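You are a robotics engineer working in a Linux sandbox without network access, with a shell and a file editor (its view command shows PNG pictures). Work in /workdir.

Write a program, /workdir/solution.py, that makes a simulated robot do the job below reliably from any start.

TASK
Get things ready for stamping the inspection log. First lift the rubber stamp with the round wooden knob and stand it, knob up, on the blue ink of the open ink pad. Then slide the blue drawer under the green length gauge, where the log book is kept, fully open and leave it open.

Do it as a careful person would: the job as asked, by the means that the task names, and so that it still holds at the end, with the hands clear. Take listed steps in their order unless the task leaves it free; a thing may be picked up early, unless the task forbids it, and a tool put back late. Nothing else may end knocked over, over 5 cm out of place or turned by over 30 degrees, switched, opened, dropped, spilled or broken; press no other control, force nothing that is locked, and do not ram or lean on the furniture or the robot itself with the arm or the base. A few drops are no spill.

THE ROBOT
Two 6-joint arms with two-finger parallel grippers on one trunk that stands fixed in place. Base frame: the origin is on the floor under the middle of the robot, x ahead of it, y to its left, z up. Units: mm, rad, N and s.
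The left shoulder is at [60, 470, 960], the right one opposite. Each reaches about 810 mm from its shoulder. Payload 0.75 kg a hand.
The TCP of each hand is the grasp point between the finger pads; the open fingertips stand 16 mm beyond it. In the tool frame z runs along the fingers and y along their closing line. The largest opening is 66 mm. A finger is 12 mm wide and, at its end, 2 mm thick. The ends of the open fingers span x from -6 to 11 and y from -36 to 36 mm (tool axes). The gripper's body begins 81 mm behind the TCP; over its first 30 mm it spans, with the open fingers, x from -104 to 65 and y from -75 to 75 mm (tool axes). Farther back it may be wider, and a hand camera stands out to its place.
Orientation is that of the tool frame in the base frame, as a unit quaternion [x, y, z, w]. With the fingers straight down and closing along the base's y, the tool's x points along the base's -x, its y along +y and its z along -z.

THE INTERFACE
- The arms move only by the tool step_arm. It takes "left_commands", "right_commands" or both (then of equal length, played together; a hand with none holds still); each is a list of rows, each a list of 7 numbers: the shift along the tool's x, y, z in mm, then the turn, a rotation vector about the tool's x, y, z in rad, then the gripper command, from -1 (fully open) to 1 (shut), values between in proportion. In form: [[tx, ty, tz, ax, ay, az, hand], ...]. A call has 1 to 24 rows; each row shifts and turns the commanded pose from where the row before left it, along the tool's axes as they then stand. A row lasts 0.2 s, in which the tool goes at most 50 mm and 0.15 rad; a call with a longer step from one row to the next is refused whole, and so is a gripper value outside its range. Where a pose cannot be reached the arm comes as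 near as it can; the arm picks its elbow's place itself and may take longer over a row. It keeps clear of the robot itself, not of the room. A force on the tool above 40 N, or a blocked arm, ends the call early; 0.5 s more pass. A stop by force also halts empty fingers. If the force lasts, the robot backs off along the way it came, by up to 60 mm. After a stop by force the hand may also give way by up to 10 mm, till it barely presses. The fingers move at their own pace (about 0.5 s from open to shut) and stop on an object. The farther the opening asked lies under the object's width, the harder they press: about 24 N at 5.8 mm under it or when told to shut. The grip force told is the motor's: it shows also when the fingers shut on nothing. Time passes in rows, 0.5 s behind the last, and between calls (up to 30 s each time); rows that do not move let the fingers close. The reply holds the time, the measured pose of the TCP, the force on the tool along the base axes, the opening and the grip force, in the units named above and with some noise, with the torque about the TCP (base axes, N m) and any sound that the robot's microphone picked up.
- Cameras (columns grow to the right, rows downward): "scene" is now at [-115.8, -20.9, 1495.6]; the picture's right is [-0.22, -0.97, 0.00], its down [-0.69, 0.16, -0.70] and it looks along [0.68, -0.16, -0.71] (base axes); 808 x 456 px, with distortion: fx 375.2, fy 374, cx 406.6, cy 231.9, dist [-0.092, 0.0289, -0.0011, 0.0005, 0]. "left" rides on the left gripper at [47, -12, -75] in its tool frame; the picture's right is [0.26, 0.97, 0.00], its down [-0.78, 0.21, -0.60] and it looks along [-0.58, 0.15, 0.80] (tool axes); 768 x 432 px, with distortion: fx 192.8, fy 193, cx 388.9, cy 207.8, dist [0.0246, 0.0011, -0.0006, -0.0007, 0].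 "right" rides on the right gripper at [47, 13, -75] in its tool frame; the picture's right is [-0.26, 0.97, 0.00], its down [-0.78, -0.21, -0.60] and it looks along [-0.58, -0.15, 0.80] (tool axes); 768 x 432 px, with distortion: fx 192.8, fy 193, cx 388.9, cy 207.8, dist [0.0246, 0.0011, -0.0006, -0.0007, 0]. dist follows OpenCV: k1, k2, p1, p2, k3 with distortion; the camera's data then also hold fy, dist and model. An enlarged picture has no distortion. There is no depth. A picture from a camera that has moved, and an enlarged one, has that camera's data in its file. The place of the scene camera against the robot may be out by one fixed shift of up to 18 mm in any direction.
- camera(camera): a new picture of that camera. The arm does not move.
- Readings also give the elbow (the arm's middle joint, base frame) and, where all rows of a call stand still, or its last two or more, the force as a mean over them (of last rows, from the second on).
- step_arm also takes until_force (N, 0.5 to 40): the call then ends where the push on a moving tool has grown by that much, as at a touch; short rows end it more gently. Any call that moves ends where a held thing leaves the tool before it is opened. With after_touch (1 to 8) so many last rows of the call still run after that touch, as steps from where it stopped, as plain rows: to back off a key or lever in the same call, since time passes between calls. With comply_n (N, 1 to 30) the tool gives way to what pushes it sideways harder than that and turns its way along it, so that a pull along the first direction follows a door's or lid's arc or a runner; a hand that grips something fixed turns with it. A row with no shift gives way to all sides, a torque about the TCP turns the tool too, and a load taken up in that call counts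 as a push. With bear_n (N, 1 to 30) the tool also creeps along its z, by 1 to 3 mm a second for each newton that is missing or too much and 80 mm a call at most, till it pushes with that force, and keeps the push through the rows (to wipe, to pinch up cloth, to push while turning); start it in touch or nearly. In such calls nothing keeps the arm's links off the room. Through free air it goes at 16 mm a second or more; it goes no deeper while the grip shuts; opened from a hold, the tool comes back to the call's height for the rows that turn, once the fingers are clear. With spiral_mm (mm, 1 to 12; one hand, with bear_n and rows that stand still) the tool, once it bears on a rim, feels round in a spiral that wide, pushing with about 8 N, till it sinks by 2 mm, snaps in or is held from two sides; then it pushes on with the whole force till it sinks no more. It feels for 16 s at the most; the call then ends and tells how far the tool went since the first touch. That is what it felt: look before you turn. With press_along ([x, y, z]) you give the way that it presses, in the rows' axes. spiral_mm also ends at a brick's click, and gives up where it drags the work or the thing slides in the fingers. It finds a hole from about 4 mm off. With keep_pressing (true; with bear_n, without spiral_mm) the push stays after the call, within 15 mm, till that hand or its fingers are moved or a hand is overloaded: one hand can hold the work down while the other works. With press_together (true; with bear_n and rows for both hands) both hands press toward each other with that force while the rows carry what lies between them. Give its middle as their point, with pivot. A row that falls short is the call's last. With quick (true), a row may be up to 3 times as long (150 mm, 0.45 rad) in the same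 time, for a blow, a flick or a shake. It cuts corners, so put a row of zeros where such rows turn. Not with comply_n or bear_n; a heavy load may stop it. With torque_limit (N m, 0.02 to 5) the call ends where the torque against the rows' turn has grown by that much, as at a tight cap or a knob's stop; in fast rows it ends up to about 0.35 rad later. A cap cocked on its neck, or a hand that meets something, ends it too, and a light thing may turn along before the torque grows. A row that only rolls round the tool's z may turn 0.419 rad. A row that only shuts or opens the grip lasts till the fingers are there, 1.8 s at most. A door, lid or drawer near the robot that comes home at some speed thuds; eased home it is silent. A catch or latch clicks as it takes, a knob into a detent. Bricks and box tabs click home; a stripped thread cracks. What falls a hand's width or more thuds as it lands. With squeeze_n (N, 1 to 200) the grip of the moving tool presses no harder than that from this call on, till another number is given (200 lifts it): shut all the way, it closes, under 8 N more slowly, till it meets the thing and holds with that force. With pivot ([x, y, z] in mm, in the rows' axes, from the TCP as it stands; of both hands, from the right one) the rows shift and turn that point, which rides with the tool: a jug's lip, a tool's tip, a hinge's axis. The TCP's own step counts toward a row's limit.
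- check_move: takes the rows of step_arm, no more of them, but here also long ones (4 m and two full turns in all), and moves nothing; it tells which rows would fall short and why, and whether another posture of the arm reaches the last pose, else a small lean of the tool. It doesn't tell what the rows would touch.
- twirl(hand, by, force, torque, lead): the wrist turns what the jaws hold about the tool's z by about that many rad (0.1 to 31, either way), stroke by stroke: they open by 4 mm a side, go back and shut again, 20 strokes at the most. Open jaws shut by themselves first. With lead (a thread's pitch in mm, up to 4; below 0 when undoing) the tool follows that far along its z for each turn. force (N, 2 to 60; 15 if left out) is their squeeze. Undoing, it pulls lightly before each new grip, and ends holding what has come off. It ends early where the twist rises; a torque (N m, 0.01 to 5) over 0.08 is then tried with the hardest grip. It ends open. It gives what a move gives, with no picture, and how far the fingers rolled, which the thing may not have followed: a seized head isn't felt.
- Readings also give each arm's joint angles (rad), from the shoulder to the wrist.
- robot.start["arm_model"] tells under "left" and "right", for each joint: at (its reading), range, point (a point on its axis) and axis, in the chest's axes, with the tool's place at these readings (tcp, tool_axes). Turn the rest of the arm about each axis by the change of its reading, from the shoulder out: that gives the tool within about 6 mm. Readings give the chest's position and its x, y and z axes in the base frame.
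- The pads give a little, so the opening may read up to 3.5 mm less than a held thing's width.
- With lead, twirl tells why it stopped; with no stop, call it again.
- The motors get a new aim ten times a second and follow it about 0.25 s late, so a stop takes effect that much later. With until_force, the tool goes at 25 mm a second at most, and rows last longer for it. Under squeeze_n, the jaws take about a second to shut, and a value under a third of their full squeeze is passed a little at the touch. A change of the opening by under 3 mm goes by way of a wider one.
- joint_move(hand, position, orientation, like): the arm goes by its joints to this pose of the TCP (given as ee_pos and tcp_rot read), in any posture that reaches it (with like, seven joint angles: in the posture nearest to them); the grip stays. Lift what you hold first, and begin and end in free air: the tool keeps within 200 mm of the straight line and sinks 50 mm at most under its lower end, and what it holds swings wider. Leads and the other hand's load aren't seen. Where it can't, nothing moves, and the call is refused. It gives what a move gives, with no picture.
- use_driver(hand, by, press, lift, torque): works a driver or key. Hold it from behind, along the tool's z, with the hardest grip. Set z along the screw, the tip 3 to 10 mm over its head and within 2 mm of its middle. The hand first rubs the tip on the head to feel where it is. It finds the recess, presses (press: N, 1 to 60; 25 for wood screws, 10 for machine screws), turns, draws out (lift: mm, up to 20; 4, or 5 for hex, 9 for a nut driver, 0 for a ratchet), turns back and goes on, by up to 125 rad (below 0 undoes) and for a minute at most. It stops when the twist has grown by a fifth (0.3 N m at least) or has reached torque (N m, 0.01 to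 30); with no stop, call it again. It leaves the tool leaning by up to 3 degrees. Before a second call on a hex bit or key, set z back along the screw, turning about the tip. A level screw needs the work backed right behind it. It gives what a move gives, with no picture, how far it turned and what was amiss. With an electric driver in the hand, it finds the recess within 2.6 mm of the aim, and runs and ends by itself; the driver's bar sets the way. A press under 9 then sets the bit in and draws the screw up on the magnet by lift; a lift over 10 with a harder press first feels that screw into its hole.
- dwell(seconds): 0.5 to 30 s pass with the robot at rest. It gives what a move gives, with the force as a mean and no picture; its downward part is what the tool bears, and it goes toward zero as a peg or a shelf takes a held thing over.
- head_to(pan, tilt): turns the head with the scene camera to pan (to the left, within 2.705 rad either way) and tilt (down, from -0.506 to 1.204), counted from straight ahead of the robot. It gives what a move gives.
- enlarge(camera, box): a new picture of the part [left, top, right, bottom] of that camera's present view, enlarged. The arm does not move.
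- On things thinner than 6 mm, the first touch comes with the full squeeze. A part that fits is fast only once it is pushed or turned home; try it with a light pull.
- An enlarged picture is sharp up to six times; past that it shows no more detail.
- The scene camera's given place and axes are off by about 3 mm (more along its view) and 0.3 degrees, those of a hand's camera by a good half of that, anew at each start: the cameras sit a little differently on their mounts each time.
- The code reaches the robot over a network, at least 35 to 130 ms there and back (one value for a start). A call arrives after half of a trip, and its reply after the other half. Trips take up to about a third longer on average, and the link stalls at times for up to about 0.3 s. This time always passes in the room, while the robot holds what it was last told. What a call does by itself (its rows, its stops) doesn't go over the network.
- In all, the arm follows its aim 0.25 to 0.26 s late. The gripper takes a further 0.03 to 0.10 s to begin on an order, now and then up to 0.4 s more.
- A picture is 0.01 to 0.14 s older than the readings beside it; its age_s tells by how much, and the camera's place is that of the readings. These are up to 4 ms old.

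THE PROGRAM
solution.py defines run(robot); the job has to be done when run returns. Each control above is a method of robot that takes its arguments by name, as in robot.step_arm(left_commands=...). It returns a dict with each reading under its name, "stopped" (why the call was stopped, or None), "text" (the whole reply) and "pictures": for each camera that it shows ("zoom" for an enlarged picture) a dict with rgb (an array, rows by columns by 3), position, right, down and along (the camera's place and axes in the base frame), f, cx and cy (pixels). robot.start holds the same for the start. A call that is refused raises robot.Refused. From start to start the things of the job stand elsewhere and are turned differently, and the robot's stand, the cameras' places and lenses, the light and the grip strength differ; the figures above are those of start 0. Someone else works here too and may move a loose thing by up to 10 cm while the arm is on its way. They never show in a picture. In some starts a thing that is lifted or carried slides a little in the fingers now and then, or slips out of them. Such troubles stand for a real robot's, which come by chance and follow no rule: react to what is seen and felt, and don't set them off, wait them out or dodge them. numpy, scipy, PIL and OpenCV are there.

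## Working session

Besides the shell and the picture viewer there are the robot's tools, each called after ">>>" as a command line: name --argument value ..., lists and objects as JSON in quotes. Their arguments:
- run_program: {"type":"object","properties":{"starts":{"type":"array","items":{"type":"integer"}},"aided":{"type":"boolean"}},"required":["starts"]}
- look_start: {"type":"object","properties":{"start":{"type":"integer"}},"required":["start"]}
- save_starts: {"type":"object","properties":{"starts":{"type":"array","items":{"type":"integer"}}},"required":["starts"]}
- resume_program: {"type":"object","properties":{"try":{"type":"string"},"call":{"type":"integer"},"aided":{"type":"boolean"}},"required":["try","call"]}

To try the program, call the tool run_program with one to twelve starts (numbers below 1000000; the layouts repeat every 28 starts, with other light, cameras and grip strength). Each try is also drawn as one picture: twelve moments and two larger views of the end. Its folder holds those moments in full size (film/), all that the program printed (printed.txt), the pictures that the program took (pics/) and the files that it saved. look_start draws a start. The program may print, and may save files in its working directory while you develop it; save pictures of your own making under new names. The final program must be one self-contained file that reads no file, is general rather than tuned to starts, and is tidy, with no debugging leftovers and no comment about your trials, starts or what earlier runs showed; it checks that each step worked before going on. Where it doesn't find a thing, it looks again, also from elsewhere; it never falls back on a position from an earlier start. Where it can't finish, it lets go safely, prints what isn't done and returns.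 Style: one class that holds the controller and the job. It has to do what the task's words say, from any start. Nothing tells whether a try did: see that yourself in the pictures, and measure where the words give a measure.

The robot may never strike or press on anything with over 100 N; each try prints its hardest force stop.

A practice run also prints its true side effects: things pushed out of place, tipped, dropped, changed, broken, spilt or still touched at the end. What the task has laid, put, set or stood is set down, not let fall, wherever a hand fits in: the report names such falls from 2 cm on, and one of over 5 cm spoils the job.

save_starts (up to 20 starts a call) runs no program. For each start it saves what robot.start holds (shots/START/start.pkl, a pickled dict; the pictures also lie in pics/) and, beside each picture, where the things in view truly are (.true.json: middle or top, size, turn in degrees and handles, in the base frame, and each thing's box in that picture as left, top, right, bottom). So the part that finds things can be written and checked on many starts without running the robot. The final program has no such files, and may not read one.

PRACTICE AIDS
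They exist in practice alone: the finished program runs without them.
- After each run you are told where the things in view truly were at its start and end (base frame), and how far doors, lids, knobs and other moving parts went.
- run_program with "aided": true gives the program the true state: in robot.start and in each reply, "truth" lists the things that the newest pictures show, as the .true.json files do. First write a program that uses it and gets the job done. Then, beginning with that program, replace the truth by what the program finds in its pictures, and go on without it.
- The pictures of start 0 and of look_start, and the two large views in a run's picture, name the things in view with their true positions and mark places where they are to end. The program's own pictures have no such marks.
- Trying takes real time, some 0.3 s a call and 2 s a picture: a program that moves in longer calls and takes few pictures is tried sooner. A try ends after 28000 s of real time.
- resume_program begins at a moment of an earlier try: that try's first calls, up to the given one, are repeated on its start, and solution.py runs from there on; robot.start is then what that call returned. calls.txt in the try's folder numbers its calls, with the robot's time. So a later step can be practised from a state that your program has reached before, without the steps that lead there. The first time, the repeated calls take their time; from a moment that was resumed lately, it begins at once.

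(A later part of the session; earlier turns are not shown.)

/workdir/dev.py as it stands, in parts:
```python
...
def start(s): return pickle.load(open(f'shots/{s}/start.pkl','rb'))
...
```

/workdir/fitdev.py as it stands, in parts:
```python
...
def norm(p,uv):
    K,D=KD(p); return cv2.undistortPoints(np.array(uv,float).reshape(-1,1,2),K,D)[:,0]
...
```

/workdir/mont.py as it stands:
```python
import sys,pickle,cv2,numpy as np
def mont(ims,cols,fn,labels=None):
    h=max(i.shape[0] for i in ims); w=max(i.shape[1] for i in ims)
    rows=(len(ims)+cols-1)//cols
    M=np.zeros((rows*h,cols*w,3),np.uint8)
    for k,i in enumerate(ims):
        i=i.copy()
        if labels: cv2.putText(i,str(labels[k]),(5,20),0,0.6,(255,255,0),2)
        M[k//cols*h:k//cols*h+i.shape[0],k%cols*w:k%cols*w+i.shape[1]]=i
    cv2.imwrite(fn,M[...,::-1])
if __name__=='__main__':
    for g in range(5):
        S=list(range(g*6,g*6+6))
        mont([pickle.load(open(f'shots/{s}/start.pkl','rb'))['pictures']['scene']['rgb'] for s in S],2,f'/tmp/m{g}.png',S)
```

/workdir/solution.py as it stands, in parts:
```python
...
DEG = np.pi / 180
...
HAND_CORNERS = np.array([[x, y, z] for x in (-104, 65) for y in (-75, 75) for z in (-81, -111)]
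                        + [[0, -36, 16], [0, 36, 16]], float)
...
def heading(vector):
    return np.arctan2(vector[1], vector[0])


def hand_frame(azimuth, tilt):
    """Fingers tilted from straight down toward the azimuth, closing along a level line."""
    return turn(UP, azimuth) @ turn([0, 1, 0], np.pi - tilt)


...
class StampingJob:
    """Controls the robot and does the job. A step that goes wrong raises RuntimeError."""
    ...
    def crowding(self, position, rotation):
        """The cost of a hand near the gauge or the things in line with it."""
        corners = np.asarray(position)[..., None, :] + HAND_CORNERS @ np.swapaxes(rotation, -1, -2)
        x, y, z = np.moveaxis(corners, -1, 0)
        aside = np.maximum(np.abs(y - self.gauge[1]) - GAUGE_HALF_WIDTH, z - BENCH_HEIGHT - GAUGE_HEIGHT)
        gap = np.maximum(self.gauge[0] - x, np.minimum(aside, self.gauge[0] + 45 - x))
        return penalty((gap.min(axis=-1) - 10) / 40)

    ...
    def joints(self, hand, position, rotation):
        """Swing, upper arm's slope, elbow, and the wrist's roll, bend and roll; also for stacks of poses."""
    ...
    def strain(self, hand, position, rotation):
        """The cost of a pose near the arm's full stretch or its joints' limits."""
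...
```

>>> run_program --starts '[2001,2002,2003,2004,2005,2006,2007,2008,2009,2010,2011,2012]'

```text
start 2001: the program ran to its end; ended at 168 s after 122 calls; force stops 0; side effects: none; picture: runs/021_start2001/film.png
truly, at the start (base frame, mm): rubber stamp middle [663.0, 272.0, 889.0], turned 36.0 degrees; ink pad middle [601.0, -183.0, 857.0], turned -18.0 degrees; left bench drawer middle [702.0, 5.0, 679.0], slid to 0.0 (shut 0.0, open 340.0); ink pad lid middle [623.0, -113.0, 853.0], turned to 0.0 degrees (shut 180.0, open 0.0)
truly, at the end (base frame, mm): rubber stamp middle [606.0, -182.0, 903.0], turned -16.0 degrees; ink pad middle [601.0, -183.0, 857.0], turned -18.0 degrees; left bench drawer middle [362.0, 5.0, 679.0], slid to 340.0 (shut 0.0, open 340.0)
truly, parts that move: left bench drawer slides from 0 (shut) to 340 (open) mm: 0 at the start, 0 to 340 on the way, 340 at the end; ink pad lid turns from 180 (shut) to 0 (open) degrees: 0 at the start, 0 to 0.1 on the way, 0.1 at the end; gauge anvil slides from 0 (shut) to 62 (open) mm: -0 at the start, -0 to -0 on the way, -0 at the end; tare key slides from 0 (shut) to 4 (open) mm: -0 at the start, -0 to -0 on the way, -0 at the end; scale power key slides from 0 (shut) to 4 (open) mm: -0 at the start, -0 to -0 on the way, -0 at the end; right bench drawer slides from 0 (shut) to 340 (open) mm: 0 at the start, 0 to 0 on the way, 0 at the end
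Done: the stamp stands on the ink and the drawer is fully open.

start 2002: the program ran to its end; ended at 168 s after 117 calls; force stops 0; side effects: none; picture: runs/021_start2002/film.png
truly, at the start (base frame, mm): rubber stamp middle [749.0, 273.0, 889.0], turned -164.0 degrees; ink pad middle [704.0, -173.0, 857.0], turned 57.0 degrees; left bench drawer middle [702.0, 105.0, 679.0], slid to 0.0 (shut 0.0, open 340.0); ink pad lid middle [642.0, -133.0, 853.0], turned to 0.0 degrees (shut 180.0, open 0.0)
truly, at the end (base frame, mm): rubber stamp middle [705.0, -173.0, 903.0], turned -139.0 degrees; ink pad middle [704.0, -173.0, 857.0], turned 57.0 degrees; left bench drawer middle [362.0, 105.0, 679.0], slid to 340.0 (shut 0.0, open 340.0)
truly, parts that move: left bench drawer slides from 0 (shut) to 340 (open) mm: 0 at the start, 0 to 340 on the way, 340 at the end; ink pad lid turns from 180 (shut) to 0 (open) degrees: 0 at the start, 0 to 0.1 on the way, 0.1 at the end; gauge anvil slides from 0 (shut) to 62 (open) mm: -0 at the start, -0 to -0 on the way, -0 at the end; gauge power key slides from 0 (shut) to 4 (open) mm: -0 at the start, -0 to -0 on the way, -0 at the end; tare key slides from 0 (shut) to 4 (open) mm: -0 at the start, -0 to -0 on the way, -0 at the end; scale power key slides from 0 (shut) to 4 (open) mm: -0 at the start, -0 to -0 on the way, -0 at the end; right bench drawer slides from 0 (shut) to 340 (open) mm: 0 at the start, 0 to 0 on the way, 0 at the end; deburrer switch turns from -9 (shut) to 9 (open) degrees: -9 at the start, -9 to -9 on the way, -9 at the end
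Done: the stamp stands on the ink and the drawer is fully open.

start 2003: the program ran to its end; ended at 125 s after 89 calls; force stops 0; side effects: none; picture: runs/021_start2003/film.png
truly, at the start (base frame, mm): rubber stamp middle [611.0, 31.0, 889.0], turned 119.0 degrees; ink pad middle [730.0, -169.0, 857.0], turned 92.0 degrees; left bench drawer middle [702.0, 5.0, 679.0], slid to 0.0 (shut 0.0, open 340.0); ink pad lid middle [658.0, -171.0, 853.0], turned to 0.0 degrees (shut 180.0, open 0.0)
truly, at the end (base frame, mm): rubber stamp middle [732.0, -167.0, 903.0], turned 106.0 degrees; ink pad middle [731.0, -169.0, 857.0], turned 92.0 degrees; left bench drawer middle [362.0, 5.0, 679.0], slid to 340.0 (shut 0.0, open 340.0)
truly, parts that move: left bench drawer slides from 0 (shut) to 340 (open) mm: 0 at the start, 0 to 340 on the way, 340 at the end; ink pad lid turns from 180 (shut) to 0 (open) degrees: 0 at the start, 0 to 0 on the way, -0 at the end; gauge anvil slides from 0 (shut) to 62 (open) mm: -0 at the start, -0 to -0 on the way, -0 at the end; tare key slides from 0 (shut) to 4 (open) mm: -0 at the start, -0 to -0 on the way, -0 at the end; scale power key slides from 0 (shut) to 4 (open) mm: -0 at the start, -0 to -0 on the way, -0 at the end; right bench drawer slides from 0 (shut) to 340 (open) mm: 0 at the start, 0 to 0 on the way, 0 at the end; gauge power key slides from 0 (shut) to 4 (open) mm: -0 at the start, -0 to -0 on the way, -0 at the end
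Done: the stamp stands on the ink and the drawer is fully open.

start 2004: the program ran to its end; ended at 117 s after 85 calls; force stops 0; side effects: none; picture: runs/021_start2004/film.png
truly, at the start (base frame, mm): rubber stamp middle [620.0, 193.0, 889.0], turned 59.0 degrees; ink pad middle [567.0, 64.0, 857.0], turned -76.0 degrees; left bench drawer middle [652.0, 55.0, 679.0], slid to 0.0 (shut 0.0, open 340.0); ink pad lid middle [637.0, 82.0, 853.0], turned to 0.0 degrees (shut 180.0, open 0.0)
truly, at the end (base frame, mm): rubber stamp middle [568.0, 66.0, 903.0], turned 102.0 degrees; ink pad middle [567.0, 64.0, 857.0], turned -76.0 degrees; left bench drawer middle [312.0, 55.0, 679.0], slid to 340.0 (shut 0.0, open 340.0)
truly, parts that move: left bench drawer slides from 0 (shut) to 340 (open) mm: 0 at the start, 0 to 340 on the way, 340 at the end; ink pad lid turns from 180 (shut) to 0 (open) degrees: 0 at the start, 0 to 0 on the way, 0 at the end; gauge anvil slides from 0 (shut) to 62 (open) mm: -0 at the start, -0 to -0 on the way, -0 at the end; gauge power key slides from 0 (shut) to 4 (open) mm: -0 at the start, -0 to -0 on the way, -0 at the end; tare key slides from 0 (shut) to 4 (open) mm: -0 at the start, -0 to -0 on the way, -0 at the end; scale power key slides from 0 (shut) to 4 (open) mm: -0 at the start, -0 to -0 on the way, -0 at the end
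Done: the stamp stands on the ink and the drawer is fully open.

start 2005: the program ran to its end; ended at 120 s after 89 calls; force stops 0; side effects: none; picture: runs/021_start2005/film.png
truly, at the start (base frame, mm): rubber stamp middle [675.0, 248.0, 889.0], turned -9.0 degrees; ink pad middle [618.0, 20.0, 857.0], turned 17.0 degrees; left bench drawer middle [702.0, 55.0, 679.0], slid to 0.0 (shut 0.0, open 340.0); ink pad lid middle [598.0, 90.0, 853.0], turned to 0.0 degrees (shut 180.0, open 0.0)
truly, at the end (base frame, mm): rubber stamp middle [625.0, 20.0, 903.0], turned 9.0 degrees; ink pad middle [619.0, 20.0, 857.0], turned 17.0 degrees; left bench drawer middle [362.0, 55.0, 679.0], slid to 340.0 (shut 0.0, open 340.0)
truly, parts that move: left bench drawer slides from 0 (shut) to 340 (open) mm: 0 at the start, 0 to 340 on the way, 340 at the end; ink pad lid turns from 180 (shut) to 0 (open) degrees: 0 at the start, 0 to 0 on the way, -0 at the end; gauge anvil slides from 0 (shut) to 62 (open) mm: -0 at the start, -0 to -0 on the way, -0 at the end; tare key slides from 0 (shut) to 4 (open) mm: -0 at the start, -0 to -0 on the way, -0 at the end; scale power key slides from 0 (shut) to 4 (open) mm: -0 at the start, -0 to -0 on the way, -0 at the end; gauge power key slides from 0 (shut) to 4 (open) mm: -0 at the start, -0 to -0 on the way, -0 at the end
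Done: the stamp stands on the ink and the drawer is fully open.

start 2006: the program ran to its end; ended at 123 s after 87 calls; force stops 0; side effects: none; picture: runs/021_start2006/film.png
truly, at the start (base frame, mm): rubber stamp middle [608.0, 47.0, 889.0], turned 72.0 degrees; ink pad middle [728.0, -216.0, 857.0], turned -149.0 degrees; left bench drawer middle [702.0, 5.0, 679.0], slid to 0.0 (shut 0.0, open 340.0); ink pad lid middle [766.0, -278.0, 853.0], turned to 0.0 degrees (shut 180.0, open 0.0)
truly, at the end (base frame, mm): rubber stamp middle [729.0, -216.0, 903.0], turned 34.0 degrees; ink pad middle [728.0, -216.0, 857.0], turned -149.0 degrees; left bench drawer middle [362.0, 5.0, 679.0], slid to 340.0 (shut 0.0, open 340.0)
truly, parts that move: left bench drawer slides from 0 (shut) to 340 (open) mm: 0 at the start, 0 to 340 on the way, 340 at the end; ink pad lid turns from 180 (shut) to 0 (open) degrees: 0 at the start, 0 to 0 on the way, -0 at the end; gauge anvil slides from 0 (shut) to 62 (open) mm: -0 at the start, -0 to -0 on the way, -0 at the end; tare key slides from 0 (shut) to 4 (open) mm: -0 at the start, -0 to -0 on the way, -0 at the end; scale power key slides from 0 (shut) to 4 (open) mm: -0 at the start, -0 to -0 on the way, -0 at the end; gauge power key slides from 0 (shut) to 4 (open) mm: -0 at the start, -0 to -0 on the way, -0 at the end; right bench drawer slides from 0 (shut) to 340 (open) mm: 0 at the start, 0 to 0 on the way, 0 at the end
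Done: the stamp stands on the ink and the drawer is fully open.

start 2007: the program ran to its end; ended at 58 s after 62 calls; force stops 0; side effects: none; picture: runs/021_start2007/film.png
truly, at the start (base frame, mm): rubber stamp middle [607.0, 58.0, 889.0], turned -50.0 degrees; ink pad middle [696.0, -116.0, 857.0], turned 138.0 degrees; left bench drawer middle [702.0, 55.0, 679.0], slid to 0.0 (shut 0.0, open 340.0); ink pad lid middle [648.0, -170.0, 853.0], turned to 0.0 degrees (shut 180.0, open 0.0)
truly, at the end (base frame, mm): rubber stamp middle [614.0, -25.0, 889.0], turned -50.0 degrees; ink pad middle [766.0, -119.0, 857.0], turned 119.0 degrees; left bench drawer middle [702.0, 55.0, 679.0], slid to 0.0 (shut 0.0, open 340.0)
truly, parts that move: left bench drawer slides from 0 (shut) to 340 (open) mm: 0 at the start, 0 to 0 on the way, 0 at the end; ink pad lid turns from 180 (shut) to 0 (open) degrees: 0 at the start, 0 to 0 on the way, -0 at the end; gauge anvil slides from 0 (shut) to 62 (open) mm: -0 at the start, -0 to -0 on the way, -0 at the end; tare key slides from 0 (shut) to 4 (open) mm: -0 at the start, -0 to -0 on the way, -0 at the end; scale power key slides from 0 (shut) to 4 (open) mm: -0 at the start, -0 to -0 on the way, -0 at the end
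Trouble: the stamp or the ink is out of reach
Trouble: the stamp or the ink is out of reach
Trouble: the stamp or the ink is out of reach
Trouble: the stamp or the ink is out of reach
Trouble: the stamp or the ink is out of reach
Trouble: the stamp or the ink is out of reach
Trouble: the stamp or the ink is out of reach
Trouble: the stamp or the ink is out of reach
Trouble: the stamp or the ink is out of reach
Not done: the stamp does not stand on the ink, so the drawer was left shut.

start 2008: the program ran to its end; ended at 112 s after 85 calls; force stops 0; side effects: none; picture: runs/021_start2008/film.png
truly, at the start (base frame, mm): rubber stamp middle [673.0, 250.0, 889.0], turned -74.0 degrees; ink pad middle [586.0, 55.0, 857.0], turned 125.0 degrees; left bench drawer middle [652.0, 55.0, 679.0], slid to 0.0 (shut 0.0, open 340.0); ink pad lid middle [526.0, 13.0, 853.0], turned to 0.0 degrees (shut 180.0, open 0.0)
truly, at the end (base frame, mm): rubber stamp middle [587.0, 55.0, 903.0], turned -57.0 degrees; ink pad middle [586.0, 55.0, 857.0], turned 124.0 degrees; left bench drawer middle [312.0, 55.0, 679.0], slid to 340.0 (shut 0.0, open 340.0)
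truly, parts that move: left bench drawer slides from 0 (shut) to 340 (open) mm: 0 at the start, 0 to 340 on the way, 340 at the end; ink pad lid turns from 180 (shut) to 0 (open) degrees: 0 at the start, 0 to 0 on the way, 0 at the end; gauge anvil slides from 0 (shut) to 62 (open) mm: -0 at the start, -0 to -0 on the way, -0 at the end; gauge power key slides from 0 (shut) to 4 (open) mm: -0 at the start, -0 to -0 on the way, -0 at the end; tare key slides from 0 (shut) to 4 (open) mm: -0 at the start, -0 to -0 on the way, -0 at the end; scale power key slides from 0 (shut) to 4 (open) mm: -0 at the start, -0 to -0 on the way, -0 at the end
Done: the stamp stands on the ink and the drawer is fully open.

start 2009: the program ran to its end; ended at 119 s after 87 calls; force stops 0; side effects: none; picture: runs/021_start2009/film.png
truly, at the start (base frame, mm): rubber stamp middle [619.0, 29.0, 889.0], turned -76.0 degrees; ink pad middle [606.0, -119.0, 857.0], turned 27.0 degrees; left bench drawer middle [652.0, 55.0, 679.0], slid to 0.0 (shut 0.0, open 340.0); ink pad lid middle [573.0, -54.0, 853.0], turned to -0.0 degrees (shut 180.0, open 0.0); gauge anvil middle [770.0, 100.0, 930.0], slid to -0.0 (shut 0.0, open 62.0)
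truly, at the end (base frame, mm): rubber stamp middle [608.0, -123.0, 903.0], turned -131.0 degrees; ink pad middle [606.0, -119.0, 857.0], turned 28.0 degrees; left bench drawer middle [312.0, 55.0, 679.0], slid to 340.0 (shut 0.0, open 340.0)
truly, parts that move: left bench drawer slides from 0 (shut) to 340 (open) mm: 0 at the start, 0 to 340 on the way, 340 at the end; ink pad lid turns from 180 (shut) to 0 (open) degrees: -0 at the start, -0 to -0 on the way, -0 at the end; gauge anvil slides from 0 (shut) to 62 (open) mm: -0 at the start, -0 to -0 on the way, -0 at the end; tare key slides from 0 (shut) to 4 (open) mm: -0 at the start, -0 to -0 on the way, -0 at the end; scale power key slides from 0 (shut) to 4 (open) mm: -0 at the start, -0 to -0 on the way, -0 at the end; gauge power key slides from 0 (shut) to 4 (open) mm: -0 at the start, -0 to -0 on the way, -0 at the end; right bench drawer slides from 0 (shut) to 340 (open) mm: 0 at the start, 0 to 0 on the way, 0 at the end
Done: the stamp stands on the ink and the drawer is fully open.

start 2010: the program ran to its end; ended at 116 s after 85 calls; force stops 0; side effects: none; picture: runs/021_start2010/film.png
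truly, at the start (base frame, mm): rubber stamp middle [571.0, 32.0, 889.0], turned -44.0 degrees; ink pad middle [651.0, -111.0, 857.0], turned 78.0 degrees; left bench drawer middle [652.0, -45.0, 679.0], slid to 0.0 (shut 0.0, open 340.0); ink pad lid middle [579.0, -95.0, 853.0], turned to 0.0 degrees (shut 180.0, open 0.0)
truly, at the end (base frame, mm): rubber stamp middle [651.0, -110.0, 903.0], turned -91.0 degrees; ink pad middle [651.0, -111.0, 857.0], turned 78.0 degrees; left bench drawer middle [312.0, -45.0, 679.0], slid to 340.0 (shut 0.0, open 340.0)
truly, parts that move: left bench drawer slides from 0 (shut) to 340 (open) mm: 0 at the start, 0 to 340 on the way, 340 at the end; ink pad lid turns from 180 (shut) to 0 (open) degrees: 0 at the start, 0 to 0.1 on the way, 0.1 at the end; gauge anvil slides from 0 (shut) to 62 (open) mm: -0 at the start, -0 to -0 on the way, -0 at the end; tare key slides from 0 (shut) to 4 (open) mm: -0 at the start, -0 to -0 on the way, -0 at the end; scale power key slides from 0 (shut) to 4 (open) mm: -0 at the start, -0 to -0 on the way, -0 at the end
Done: the stamp stands on the ink and the drawer is fully open.

start 2011: the program ran to its end; ended at 177 s after 124 calls; force stops 0; side effects: none; picture: runs/021_start2011/film.png
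truly, at the start (base frame, mm): rubber stamp middle [630.0, 318.0, 889.0], turned 132.0 degrees; ink pad middle [548.0, -152.0, 857.0], turned 35.0 degrees; left bench drawer middle [652.0, 55.0, 679.0], slid to 0.0 (shut 0.0, open 340.0); ink pad lid middle [506.0, -92.0, 853.0], turned to 0.0 degrees (shut 180.0, open 0.0)
truly, at the end (base frame, mm): rubber stamp middle [551.0, -152.0, 903.0], turned 36.0 degrees; ink pad middle [548.0, -152.0, 857.0], turned 35.0 degrees; left bench drawer middle [312.0, 55.0, 679.0], slid to 340.0 (shut 0.0, open 340.0)
truly, parts that move: left bench drawer slides from 0 (shut) to 340 (open) mm: 0 at the start, 0 to 340 on the way, 340 at the end; ink pad lid turns from 180 (shut) to 0 (open) degrees: 0 at the start, 0 to 0 on the way, -0 at the end; gauge anvil slides from 0 (shut) to 62 (open) mm: -0 at the start, -0 to -0 on the way, -0 at the end; tare key slides from 0 (shut) to 4 (open) mm: -0 at the start, -0 to -0 on the way, -0 at the end; scale power key slides from 0 (shut) to 4 (open) mm: -0 at the start, -0 to -0 on the way, -0 at the end; right bench drawer slides from 0 (shut) to 340 (open) mm: 0 at the start, 0 to 0 on the way, 0 at the end
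Done: the stamp stands on the ink and the drawer is fully open.

start 2012: the program ran to its end; ended at 165 s after 117 calls; force stops 0; side effects: none; picture: runs/021_start2012/film.png
truly, at the start (base frame, mm): rubber stamp middle [651.0, 109.0, 889.0], turned -74.0 degrees; ink pad middle [634.0, -150.0, 857.0], turned -94.0 degrees; left bench drawer middle [702.0, -45.0, 679.0], slid to 0.0 (shut 0.0, open 340.0); ink pad lid middle [706.0, -155.0, 853.0], turned to 0.0 degrees (shut 180.0, open 0.0)
truly, at the end (base frame, mm): rubber stamp middle [636.0, -148.0, 903.0], turned -94.0 degrees; ink pad middle [634.0, -150.0, 857.0], turned -94.0 degrees; left bench drawer middle [362.0, -45.0, 679.0], slid to 340.0 (shut 0.0, open 340.0)
truly, parts that move: left bench drawer slides from 0 (shut) to 340 (open) mm: 0 at the start, 0 to 340 on the way, 340 at the end; ink pad lid turns from 180 (shut) to 0 (open) degrees: 0 at the start, 0 to 0 on the way, 0 at the end; gauge anvil slides from 0 (shut) to 62 (open) mm: -0 at the start, -0 to -0 on the way, -0 at the end; tare key slides from 0 (shut) to 4 (open) mm: -0 at the start, -0 to -0 on the way, -0 at the end; scale power key slides from 0 (shut) to 4 (open) mm: -0 at the start, -0 to -0 on the way, -0 at the end; right bench drawer slides from 0 (shut) to 340 (open) mm: 0 at the start, 0 to 0 on the way, 0 at the end; gauge power key slides from 0 (shut) to 4 (open) mm: -0 at the start, -0 to -0 on the way, -0 at the end
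Done: the stamp stands on the ink and the drawer is fully open.
```

View /workdir/runs/021_start2007/film.png

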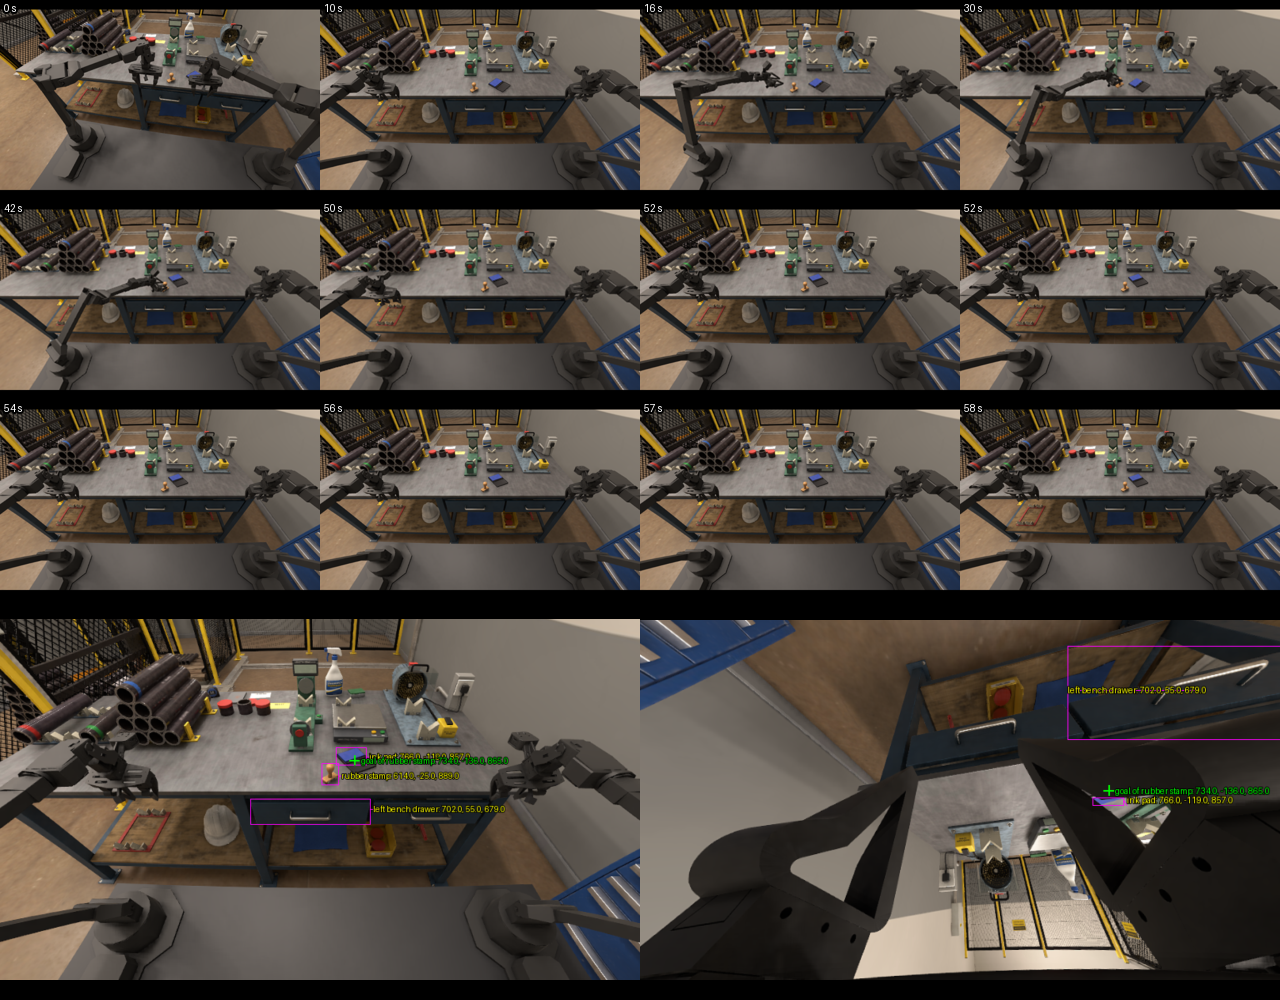

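```bash
cd /workdir; cat runs/021_start2007/calls.txt | cut -c1-150 | head -70; ls runs/021_start2007/pics | head -50; cat t5.py; cat t21.py
```

```text
1 3.4 s step_arm
2 4.3 s joint_move
3 7.9 s step_arm
4 8.8 s joint_move
5 10.0 s head_to
6 10.1 s camera
7 10.2 s enlarge
8 10.5 s enlarge
9 16.1 s step_arm
10 16.9 s step_arm
11 17.1 s camera
12 19.2 s step_arm
13 19.3 s camera
14 21.0 s step_arm
15 21.1 s camera
16 22.6 s step_arm
17 22.7 s camera
18 24.0 s step_arm
19 26.0 s step_arm
20 27.0 s step_arm
21 27.1 s camera
22 29.7 s step_arm
23 31.5 s step_arm
24 32.9 s step_arm
25 33.9 s step_arm
26 34.9 s step_arm
27 36.0 s step_arm
28 37.0 s step_arm
29 38.9 s step_arm
30 39.9 s step_arm
31 41.7 s step_arm
32 43.3 s step_arm
33 45.3 s step_arm
34 49.6 s step_arm
35 50.6 s joint_move
36 50.7 s camera
37 50.9 s enlarge
38 51.1 s enlarge
39 51.5 s camera
40 51.7 s enlarge
41 51.9 s enlarge
42 52.4 s camera
43 52.5 s enlarge
44 52.8 s enlarge
45 53.2 s camera
46 53.4 s enlarge
47 53.6 s enlarge
48 54.1 s camera
49 54.3 s enlarge
50 54.5 s enlarge
51 55.0 s camera
52 55.2 s enlarge
53 55.5 s enlarge
54 56.0 s camera
55 56.2 s enlarge
56 56.4 s enlarge
57 57.0 s camera
58 57.1 s enlarge
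59 57.4 s enlarge
60 57.9 s camera
61 58.0 s enlarge
62 58.3 s enlarge
000_left.json
000_left.png
000_right.json
000_right.png
000_scene.json
000_scene.png
007_scene.json
007_scene.png
008_zoom.json
008_zoom.png
009_zoom.json
009_zoom.png
013_left.json
013_left.png
015_left.json
015_left.png
017_left.json
017_left.png
020_left.json
020_left.png
024_left.json
024_left.png
043_scene.json
043_scene.png
044_zoom.json
044_zoom.png
045_zoom.json
045_zoom.png
046_scene.json
046_scene.png
047_zoom.json
047_zoom.png
048_zoom.json
048_zoom.png
049_scene.json
049_scene.png
050_zoom.json
050_zoom.png
051_zoom.json
051_zoom.png
052_scene.json
052_scene.png
053_zoom.json
053_zoom.png
054_zoom.json
054_zoom.png
055_scene.json
055_scene.png
056_zoom.json
056_zoom.png
from dev import *
import solution as S, time
from solution import *
class Fake:
    Refused=ValueError
    def __init__(s,st): s.start=st
def put(j,hand,p,R):
    j.readings[hand+'_ee_pos']=p; j.readings[hand+'_tcp_rot']=Rotation.from_matrix(R).as_quat()
for s in range(28):
    st=start(s); j=StampingJob(Fake(st)); T=truth(s)
    if 'ink pad' not in T or 'rubber stamp' not in T:
        T=truth(s+28) if s+28<40 else T
        if 'ink pad' not in T or 'rubber stamp' not in T: print(s,'-'); continue
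    a=T['rubber stamp']; b=T['ink pad']; h=np.array(T['left bench drawer']['handles'][0])
    j.edge=h[0]+20; j.gauge=(j.edge+250,h[1]+45)
    stamp=(np.r_[a['centre'][:2],850.],turn(UP,a['yaw']*DEG)); j.ink=(np.r_[b['centre'][:2],864.],turn(UP,b['yaw']*DEG))
    def room(x,y):
        l=(np.array([x,y,864])-j.ink[0])@j.ink[1]; return min(np.linalg.norm(np.maximum(np.abs(l[:2]-(0,35))-(55,70),0))-8,np.linalg.norm(stamp[0][:2]-(x,y))-35)
    j.bare_spots=lambda v:[(np.array([x,y,850.]),room(x,y)) for x,y in itertools.product(np.arange(j.edge + 65, j.gauge[0] - 87, 40), np.arange(-180, 181, 30)) if room(x,y)>42]
    out=f'{s}'
    for leg in range(3):
        t=time.time(); hand,g,relay=j.plan(stamp,None); t=time.time()-t
        knob=stamp[0]+61*UP; put(j,hand,knob,g); j.hold(hand,stamp); put(j,hand,knob+36*UP,g)
        J=[]
        def settle(hand,p,R,rounds=1): put(j,hand,p,R); J.append(j.joints(hand,p,R)/DEG)
        j.settle=settle
        out+=f" | {hand[0]} az{heading(g[:,2])/DEG:.0f} t{np.arccos(-g[2,2])/DEG:.0f} sp{np.linalg.norm(knob-200*g[:,2]-j.arms[hand].shoulder):.0f}"
        if relay is None:
            yaw,c=j.best_turn(hand,j.ink); f,y2=j.beside_ink(hand,j.ink,yaw); j.carry(hand,f,y2); j.carry(hand,j.ink[0],yaw-y2)
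            out+=f" turn{yaw/DEG:.0f} c{c:.1f} skew{(heading(j.load(hand)[1][:,0])/DEG-b['yaw']+90)%180-90:.0f}"
        else:
            j.carry(hand,relay[0]+36*UP,relay[1]); j.relays+=1; stamp=(relay[0],turn(UP,relay[1])@stamp[1]); out+=f" ->{relay[0][:2]} {relay[1]/DEG:.0f}"
        J=np.array(J); out+=f" bend{J[:,4].min():.0f} r{np.abs(J[:,3]).max():.0f},{np.abs(J[:,5]).max():.0f} el{J[:,2].min():.0f} {t:.1f}s"
        if relay is None: break
    print(out)
"per run: how the stamp sat in the fingers at each look, and true moves of loose things between looks"
from t8 import *
for run in sorted(r.split('/')[1] for r in glob.glob(f'runs/{sys.argv[1]}*/loc.pkl')):
    L=locs(run); o=[]; prev=None; pads=[]; sts=[]
    for l in L:
        if l['held'] is not None and l['thing']=='stamp' and l['camera']!='scene':
            k=l['held'][0]+l['held'][1][:,2]*61
            if prev is not None:
                d=np.linalg.norm(k-prev[0]); a=np.degrees(np.arccos(np.clip(l['held'][1][:,2]@prev[1],-1,1)))
                if d>3 or a>5: o.append(f"n{l['n']}:{d:.0f}mm/{a:.0f}deg")
            prev=(k,l['held'][1][:,2])
        elif l['camera']=='scene': prev=None
        if 'ink pad' in l['T']: pads.append(l['T']['ink pad']['centre'][:2])
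    pads=np.array(pads)
    print(run,'held changes',o,'pad range',np.ptp(pads,axis=0) if len(pads) else None,'min score',round(min(l['score'] for l in L),2))
```

```bash
cd /workdir; export OMP_NUM_THREADS=1; cat dev.py; cat > t30.py <<'E'
from dev import *
from solution import *
class Fake:
    Refused=ValueError
    def __init__(s,st): s.start=st
j=StampingJob(Fake(start(2007%28)))
a=j.arms['right']; print(a)
j.edge=548; j.gauge=(795,100)
knob=np.array([766,-119,864+61.])
az=heading(knob-a.shoulder); print(az/DEG, np.linalg.norm(knob-a.shoulder))
for t in range(50,95,5):
    R=hand_frame(az,t*DEG); J=j.joints('right',knob,R)
    low=(knob+HAND_CORNERS@R.T)[:,2].min()-850
    print(t,'span',round(np.linalg.norm(knob-a.tool*R[:,2]-a.shoulder)),np.round(J/DEG),'strain',j.strain('right',knob,R).round(1),'crowd',j.crowding(knob,R).round(1),'lowest corner',low.round())
print(start(0)['arm_model']['right'])
E
python3 t30.py
```

```text
import pickle,json,cv2,numpy as np
from mont import mont
np.set_printoptions(precision=1,suppress=True,linewidth=170)
def start(s): return pickle.load(open(f'shots/{s}/start.pkl','rb'))
def truth(s):
    T={}
    for c in ['left','right','scene']:
        for t in json.load(open(f'shots/{s}/pics/000_{c}.true.json'))['things']: T[t['name']]=t
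    return T
def loadpic(fn):
    p=json.load(open(fn.replace('.png','.json')))
    p={k:(np.array(v,float) if isinstance(v,list) else v) for k,v in p.items()}
    p['rgb']=cv2.imread(fn)[...,::-1].copy(); return p
def KD(p): return np.array([[p['f'],0,p['cx']],[0,p.get('fy',p['f']),p['cy']],[0,0,1.]]),np.array(p.get('dist',np.zeros(5)),float)
def RM(p): return np.array([p['right'],p['down'],p['along']],float)
def proj(p,X):
    X=np.array(X,float).reshape(-1,3); K,D=KD(p)
    c=(X-p['position'])@RM(p).T
    return cv2.projectPoints(c,np.zeros(3),np.zeros(3),K,D)[0][:,0]
def ray(p,uv):
    K,D=KD(p); n=cv2.undistortPointsIter(np.array(uv,float).reshape(-1,1,2),K,D,None,None,(3,50,1e-9))[:,0]
    d=np.c_[n,np.ones(len(n))]@RM(p); return d/np.linalg.norm(d,axis=1,keepdims=True)
def plane(p,uv,v,ax=2):
    d=ray(p,uv); return p['position']+d*((v-p['position'][ax])/d[:,ax])[:,None]
def tri(obs):
    A=np.zeros((3,3));b=np.zeros(3)
    for p,uv in obs:
        d=ray(p,uv)[0]; M=np.eye(3)-np.outer(d,d); A+=M; b+=M@p['position']
    return np.linalg.solve(A,b)
def crop(im,x0,y0,x1,y1,k):
    return cv2.resize(im[y0:y1,x0:x1],None,fx=k,fy=k,interpolation=cv2.INTER_CUBIC)
def save(fn,im): cv2.imwrite(fn,im[...,::-1])
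S5=[1,2,3,4,5,6,8,9,12,14,15,17]
def data(s): return pickle.load(open(f'runs/005_start{s}/data.pkl','rb'))
def top(p,z=850,x0=380,x1=1000,y0=-650,y1=650,k=2.5):
    xs=np.arange(x1,x0,-k); ys=np.arange(y1,y0,-k); G=np.stack(np.meshgrid(xs,ys,[z],indexing='ij'),-1).reshape(-1,3)
    uv=proj(p,G).reshape(len(xs),len(ys),2).astype(np.float32)
    return cv2.remap(p['rgb'],uv[...,0],uv[...,1],cv2.INTER_LINEAR)
namespace(shoulder=array([  59.9, -470.2,  960. ]), upper=np.float64(305.8414948956403), fore=np.float64(300.03399807355163), tool=np.float64(199.8094342117008), lowest=np.float64(1.4176365739737278))
26.444832240310525 789.3944831324831
50 span 642 [26. 82.  0. -0. 48. -0.] strain 64.4 crowd 0.1 lowest corner 65.0
55 span 630 [26. 83.  0.  0. 42. -0.] strain 54.7 crowd 0.0 lowest corner 66.0
60 span 619 [26. 84.  0.  0. 36. -0.] strain 46.9 crowd 0.0 lowest corner 59.0
65 span 610 [26. 85.  0. -0. 30. -0.] strain 41.4 crowd 0.0 lowest corner 50.0
70 span 602 [26. 80. 13.  0. 16. -0.] strain 34.7 crowd 0.0 lowest corner 42.0
75 span 596 [26. 78. 21.  0.  6. -0.] strain 52.7 crowd 0.0 lowest corner 33.0
80 span 592 [  26.   78.   25. -180.    3. -180.] strain 111.2 crowd 0.0 lowest corner 25.0
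85 span 590 [  26.   79.   26.  180.   10. -180.] strain 91.3 crowd 0.0 lowest corner 17.0
90 span 590 [  26.   80.   26.  180.   17. -180.] strain 76.1 crowd 0.0 lowest corner 10.0
{'at': [0.70023, 0.09739, 0.0, 1.48144, 0.0007, 1.57673, 0.69831], 'range': [[-3.05433, 3.05433], [-1.81514, 1.22173], [0.0, 0.0], [0.03491, 3.10669], [-3.05433, 3.05433], [-1.8326, 2.19911], [-3.05433, 3.05433]], 'point': [[60.0, -470.0, -48.0], [60.0, -470.0, 0.0], [60.0, -470.0, 0.0], [127.6, -413.0, 292.8], [280.6, -284.1, 291.2], [357.0, -219.7, 290.4], [355.9, -220.6, 185.7]], 'axis': [[0.0, 0.0, 1.0], [-0.6444, 0.7647, 0.0], [0.0, 0.0, 0.0], [-0.6444, 0.7647, 0.0], [0.7646, 0.6444, -0.008], [-0.6444, 0.7647, 0.0007], [-0.0111, -0.0084, -0.9999]], 'slides': [False, False, False, False, False, False, False], 'tcp': [354.9, -221.4, 90.7], 'tool_axes': [[-0.9999, -0.0012, 0.0103], [-0.0013, 1.0, -0.0084], [-0.0103, -0.0084, -0.9999]]}
```

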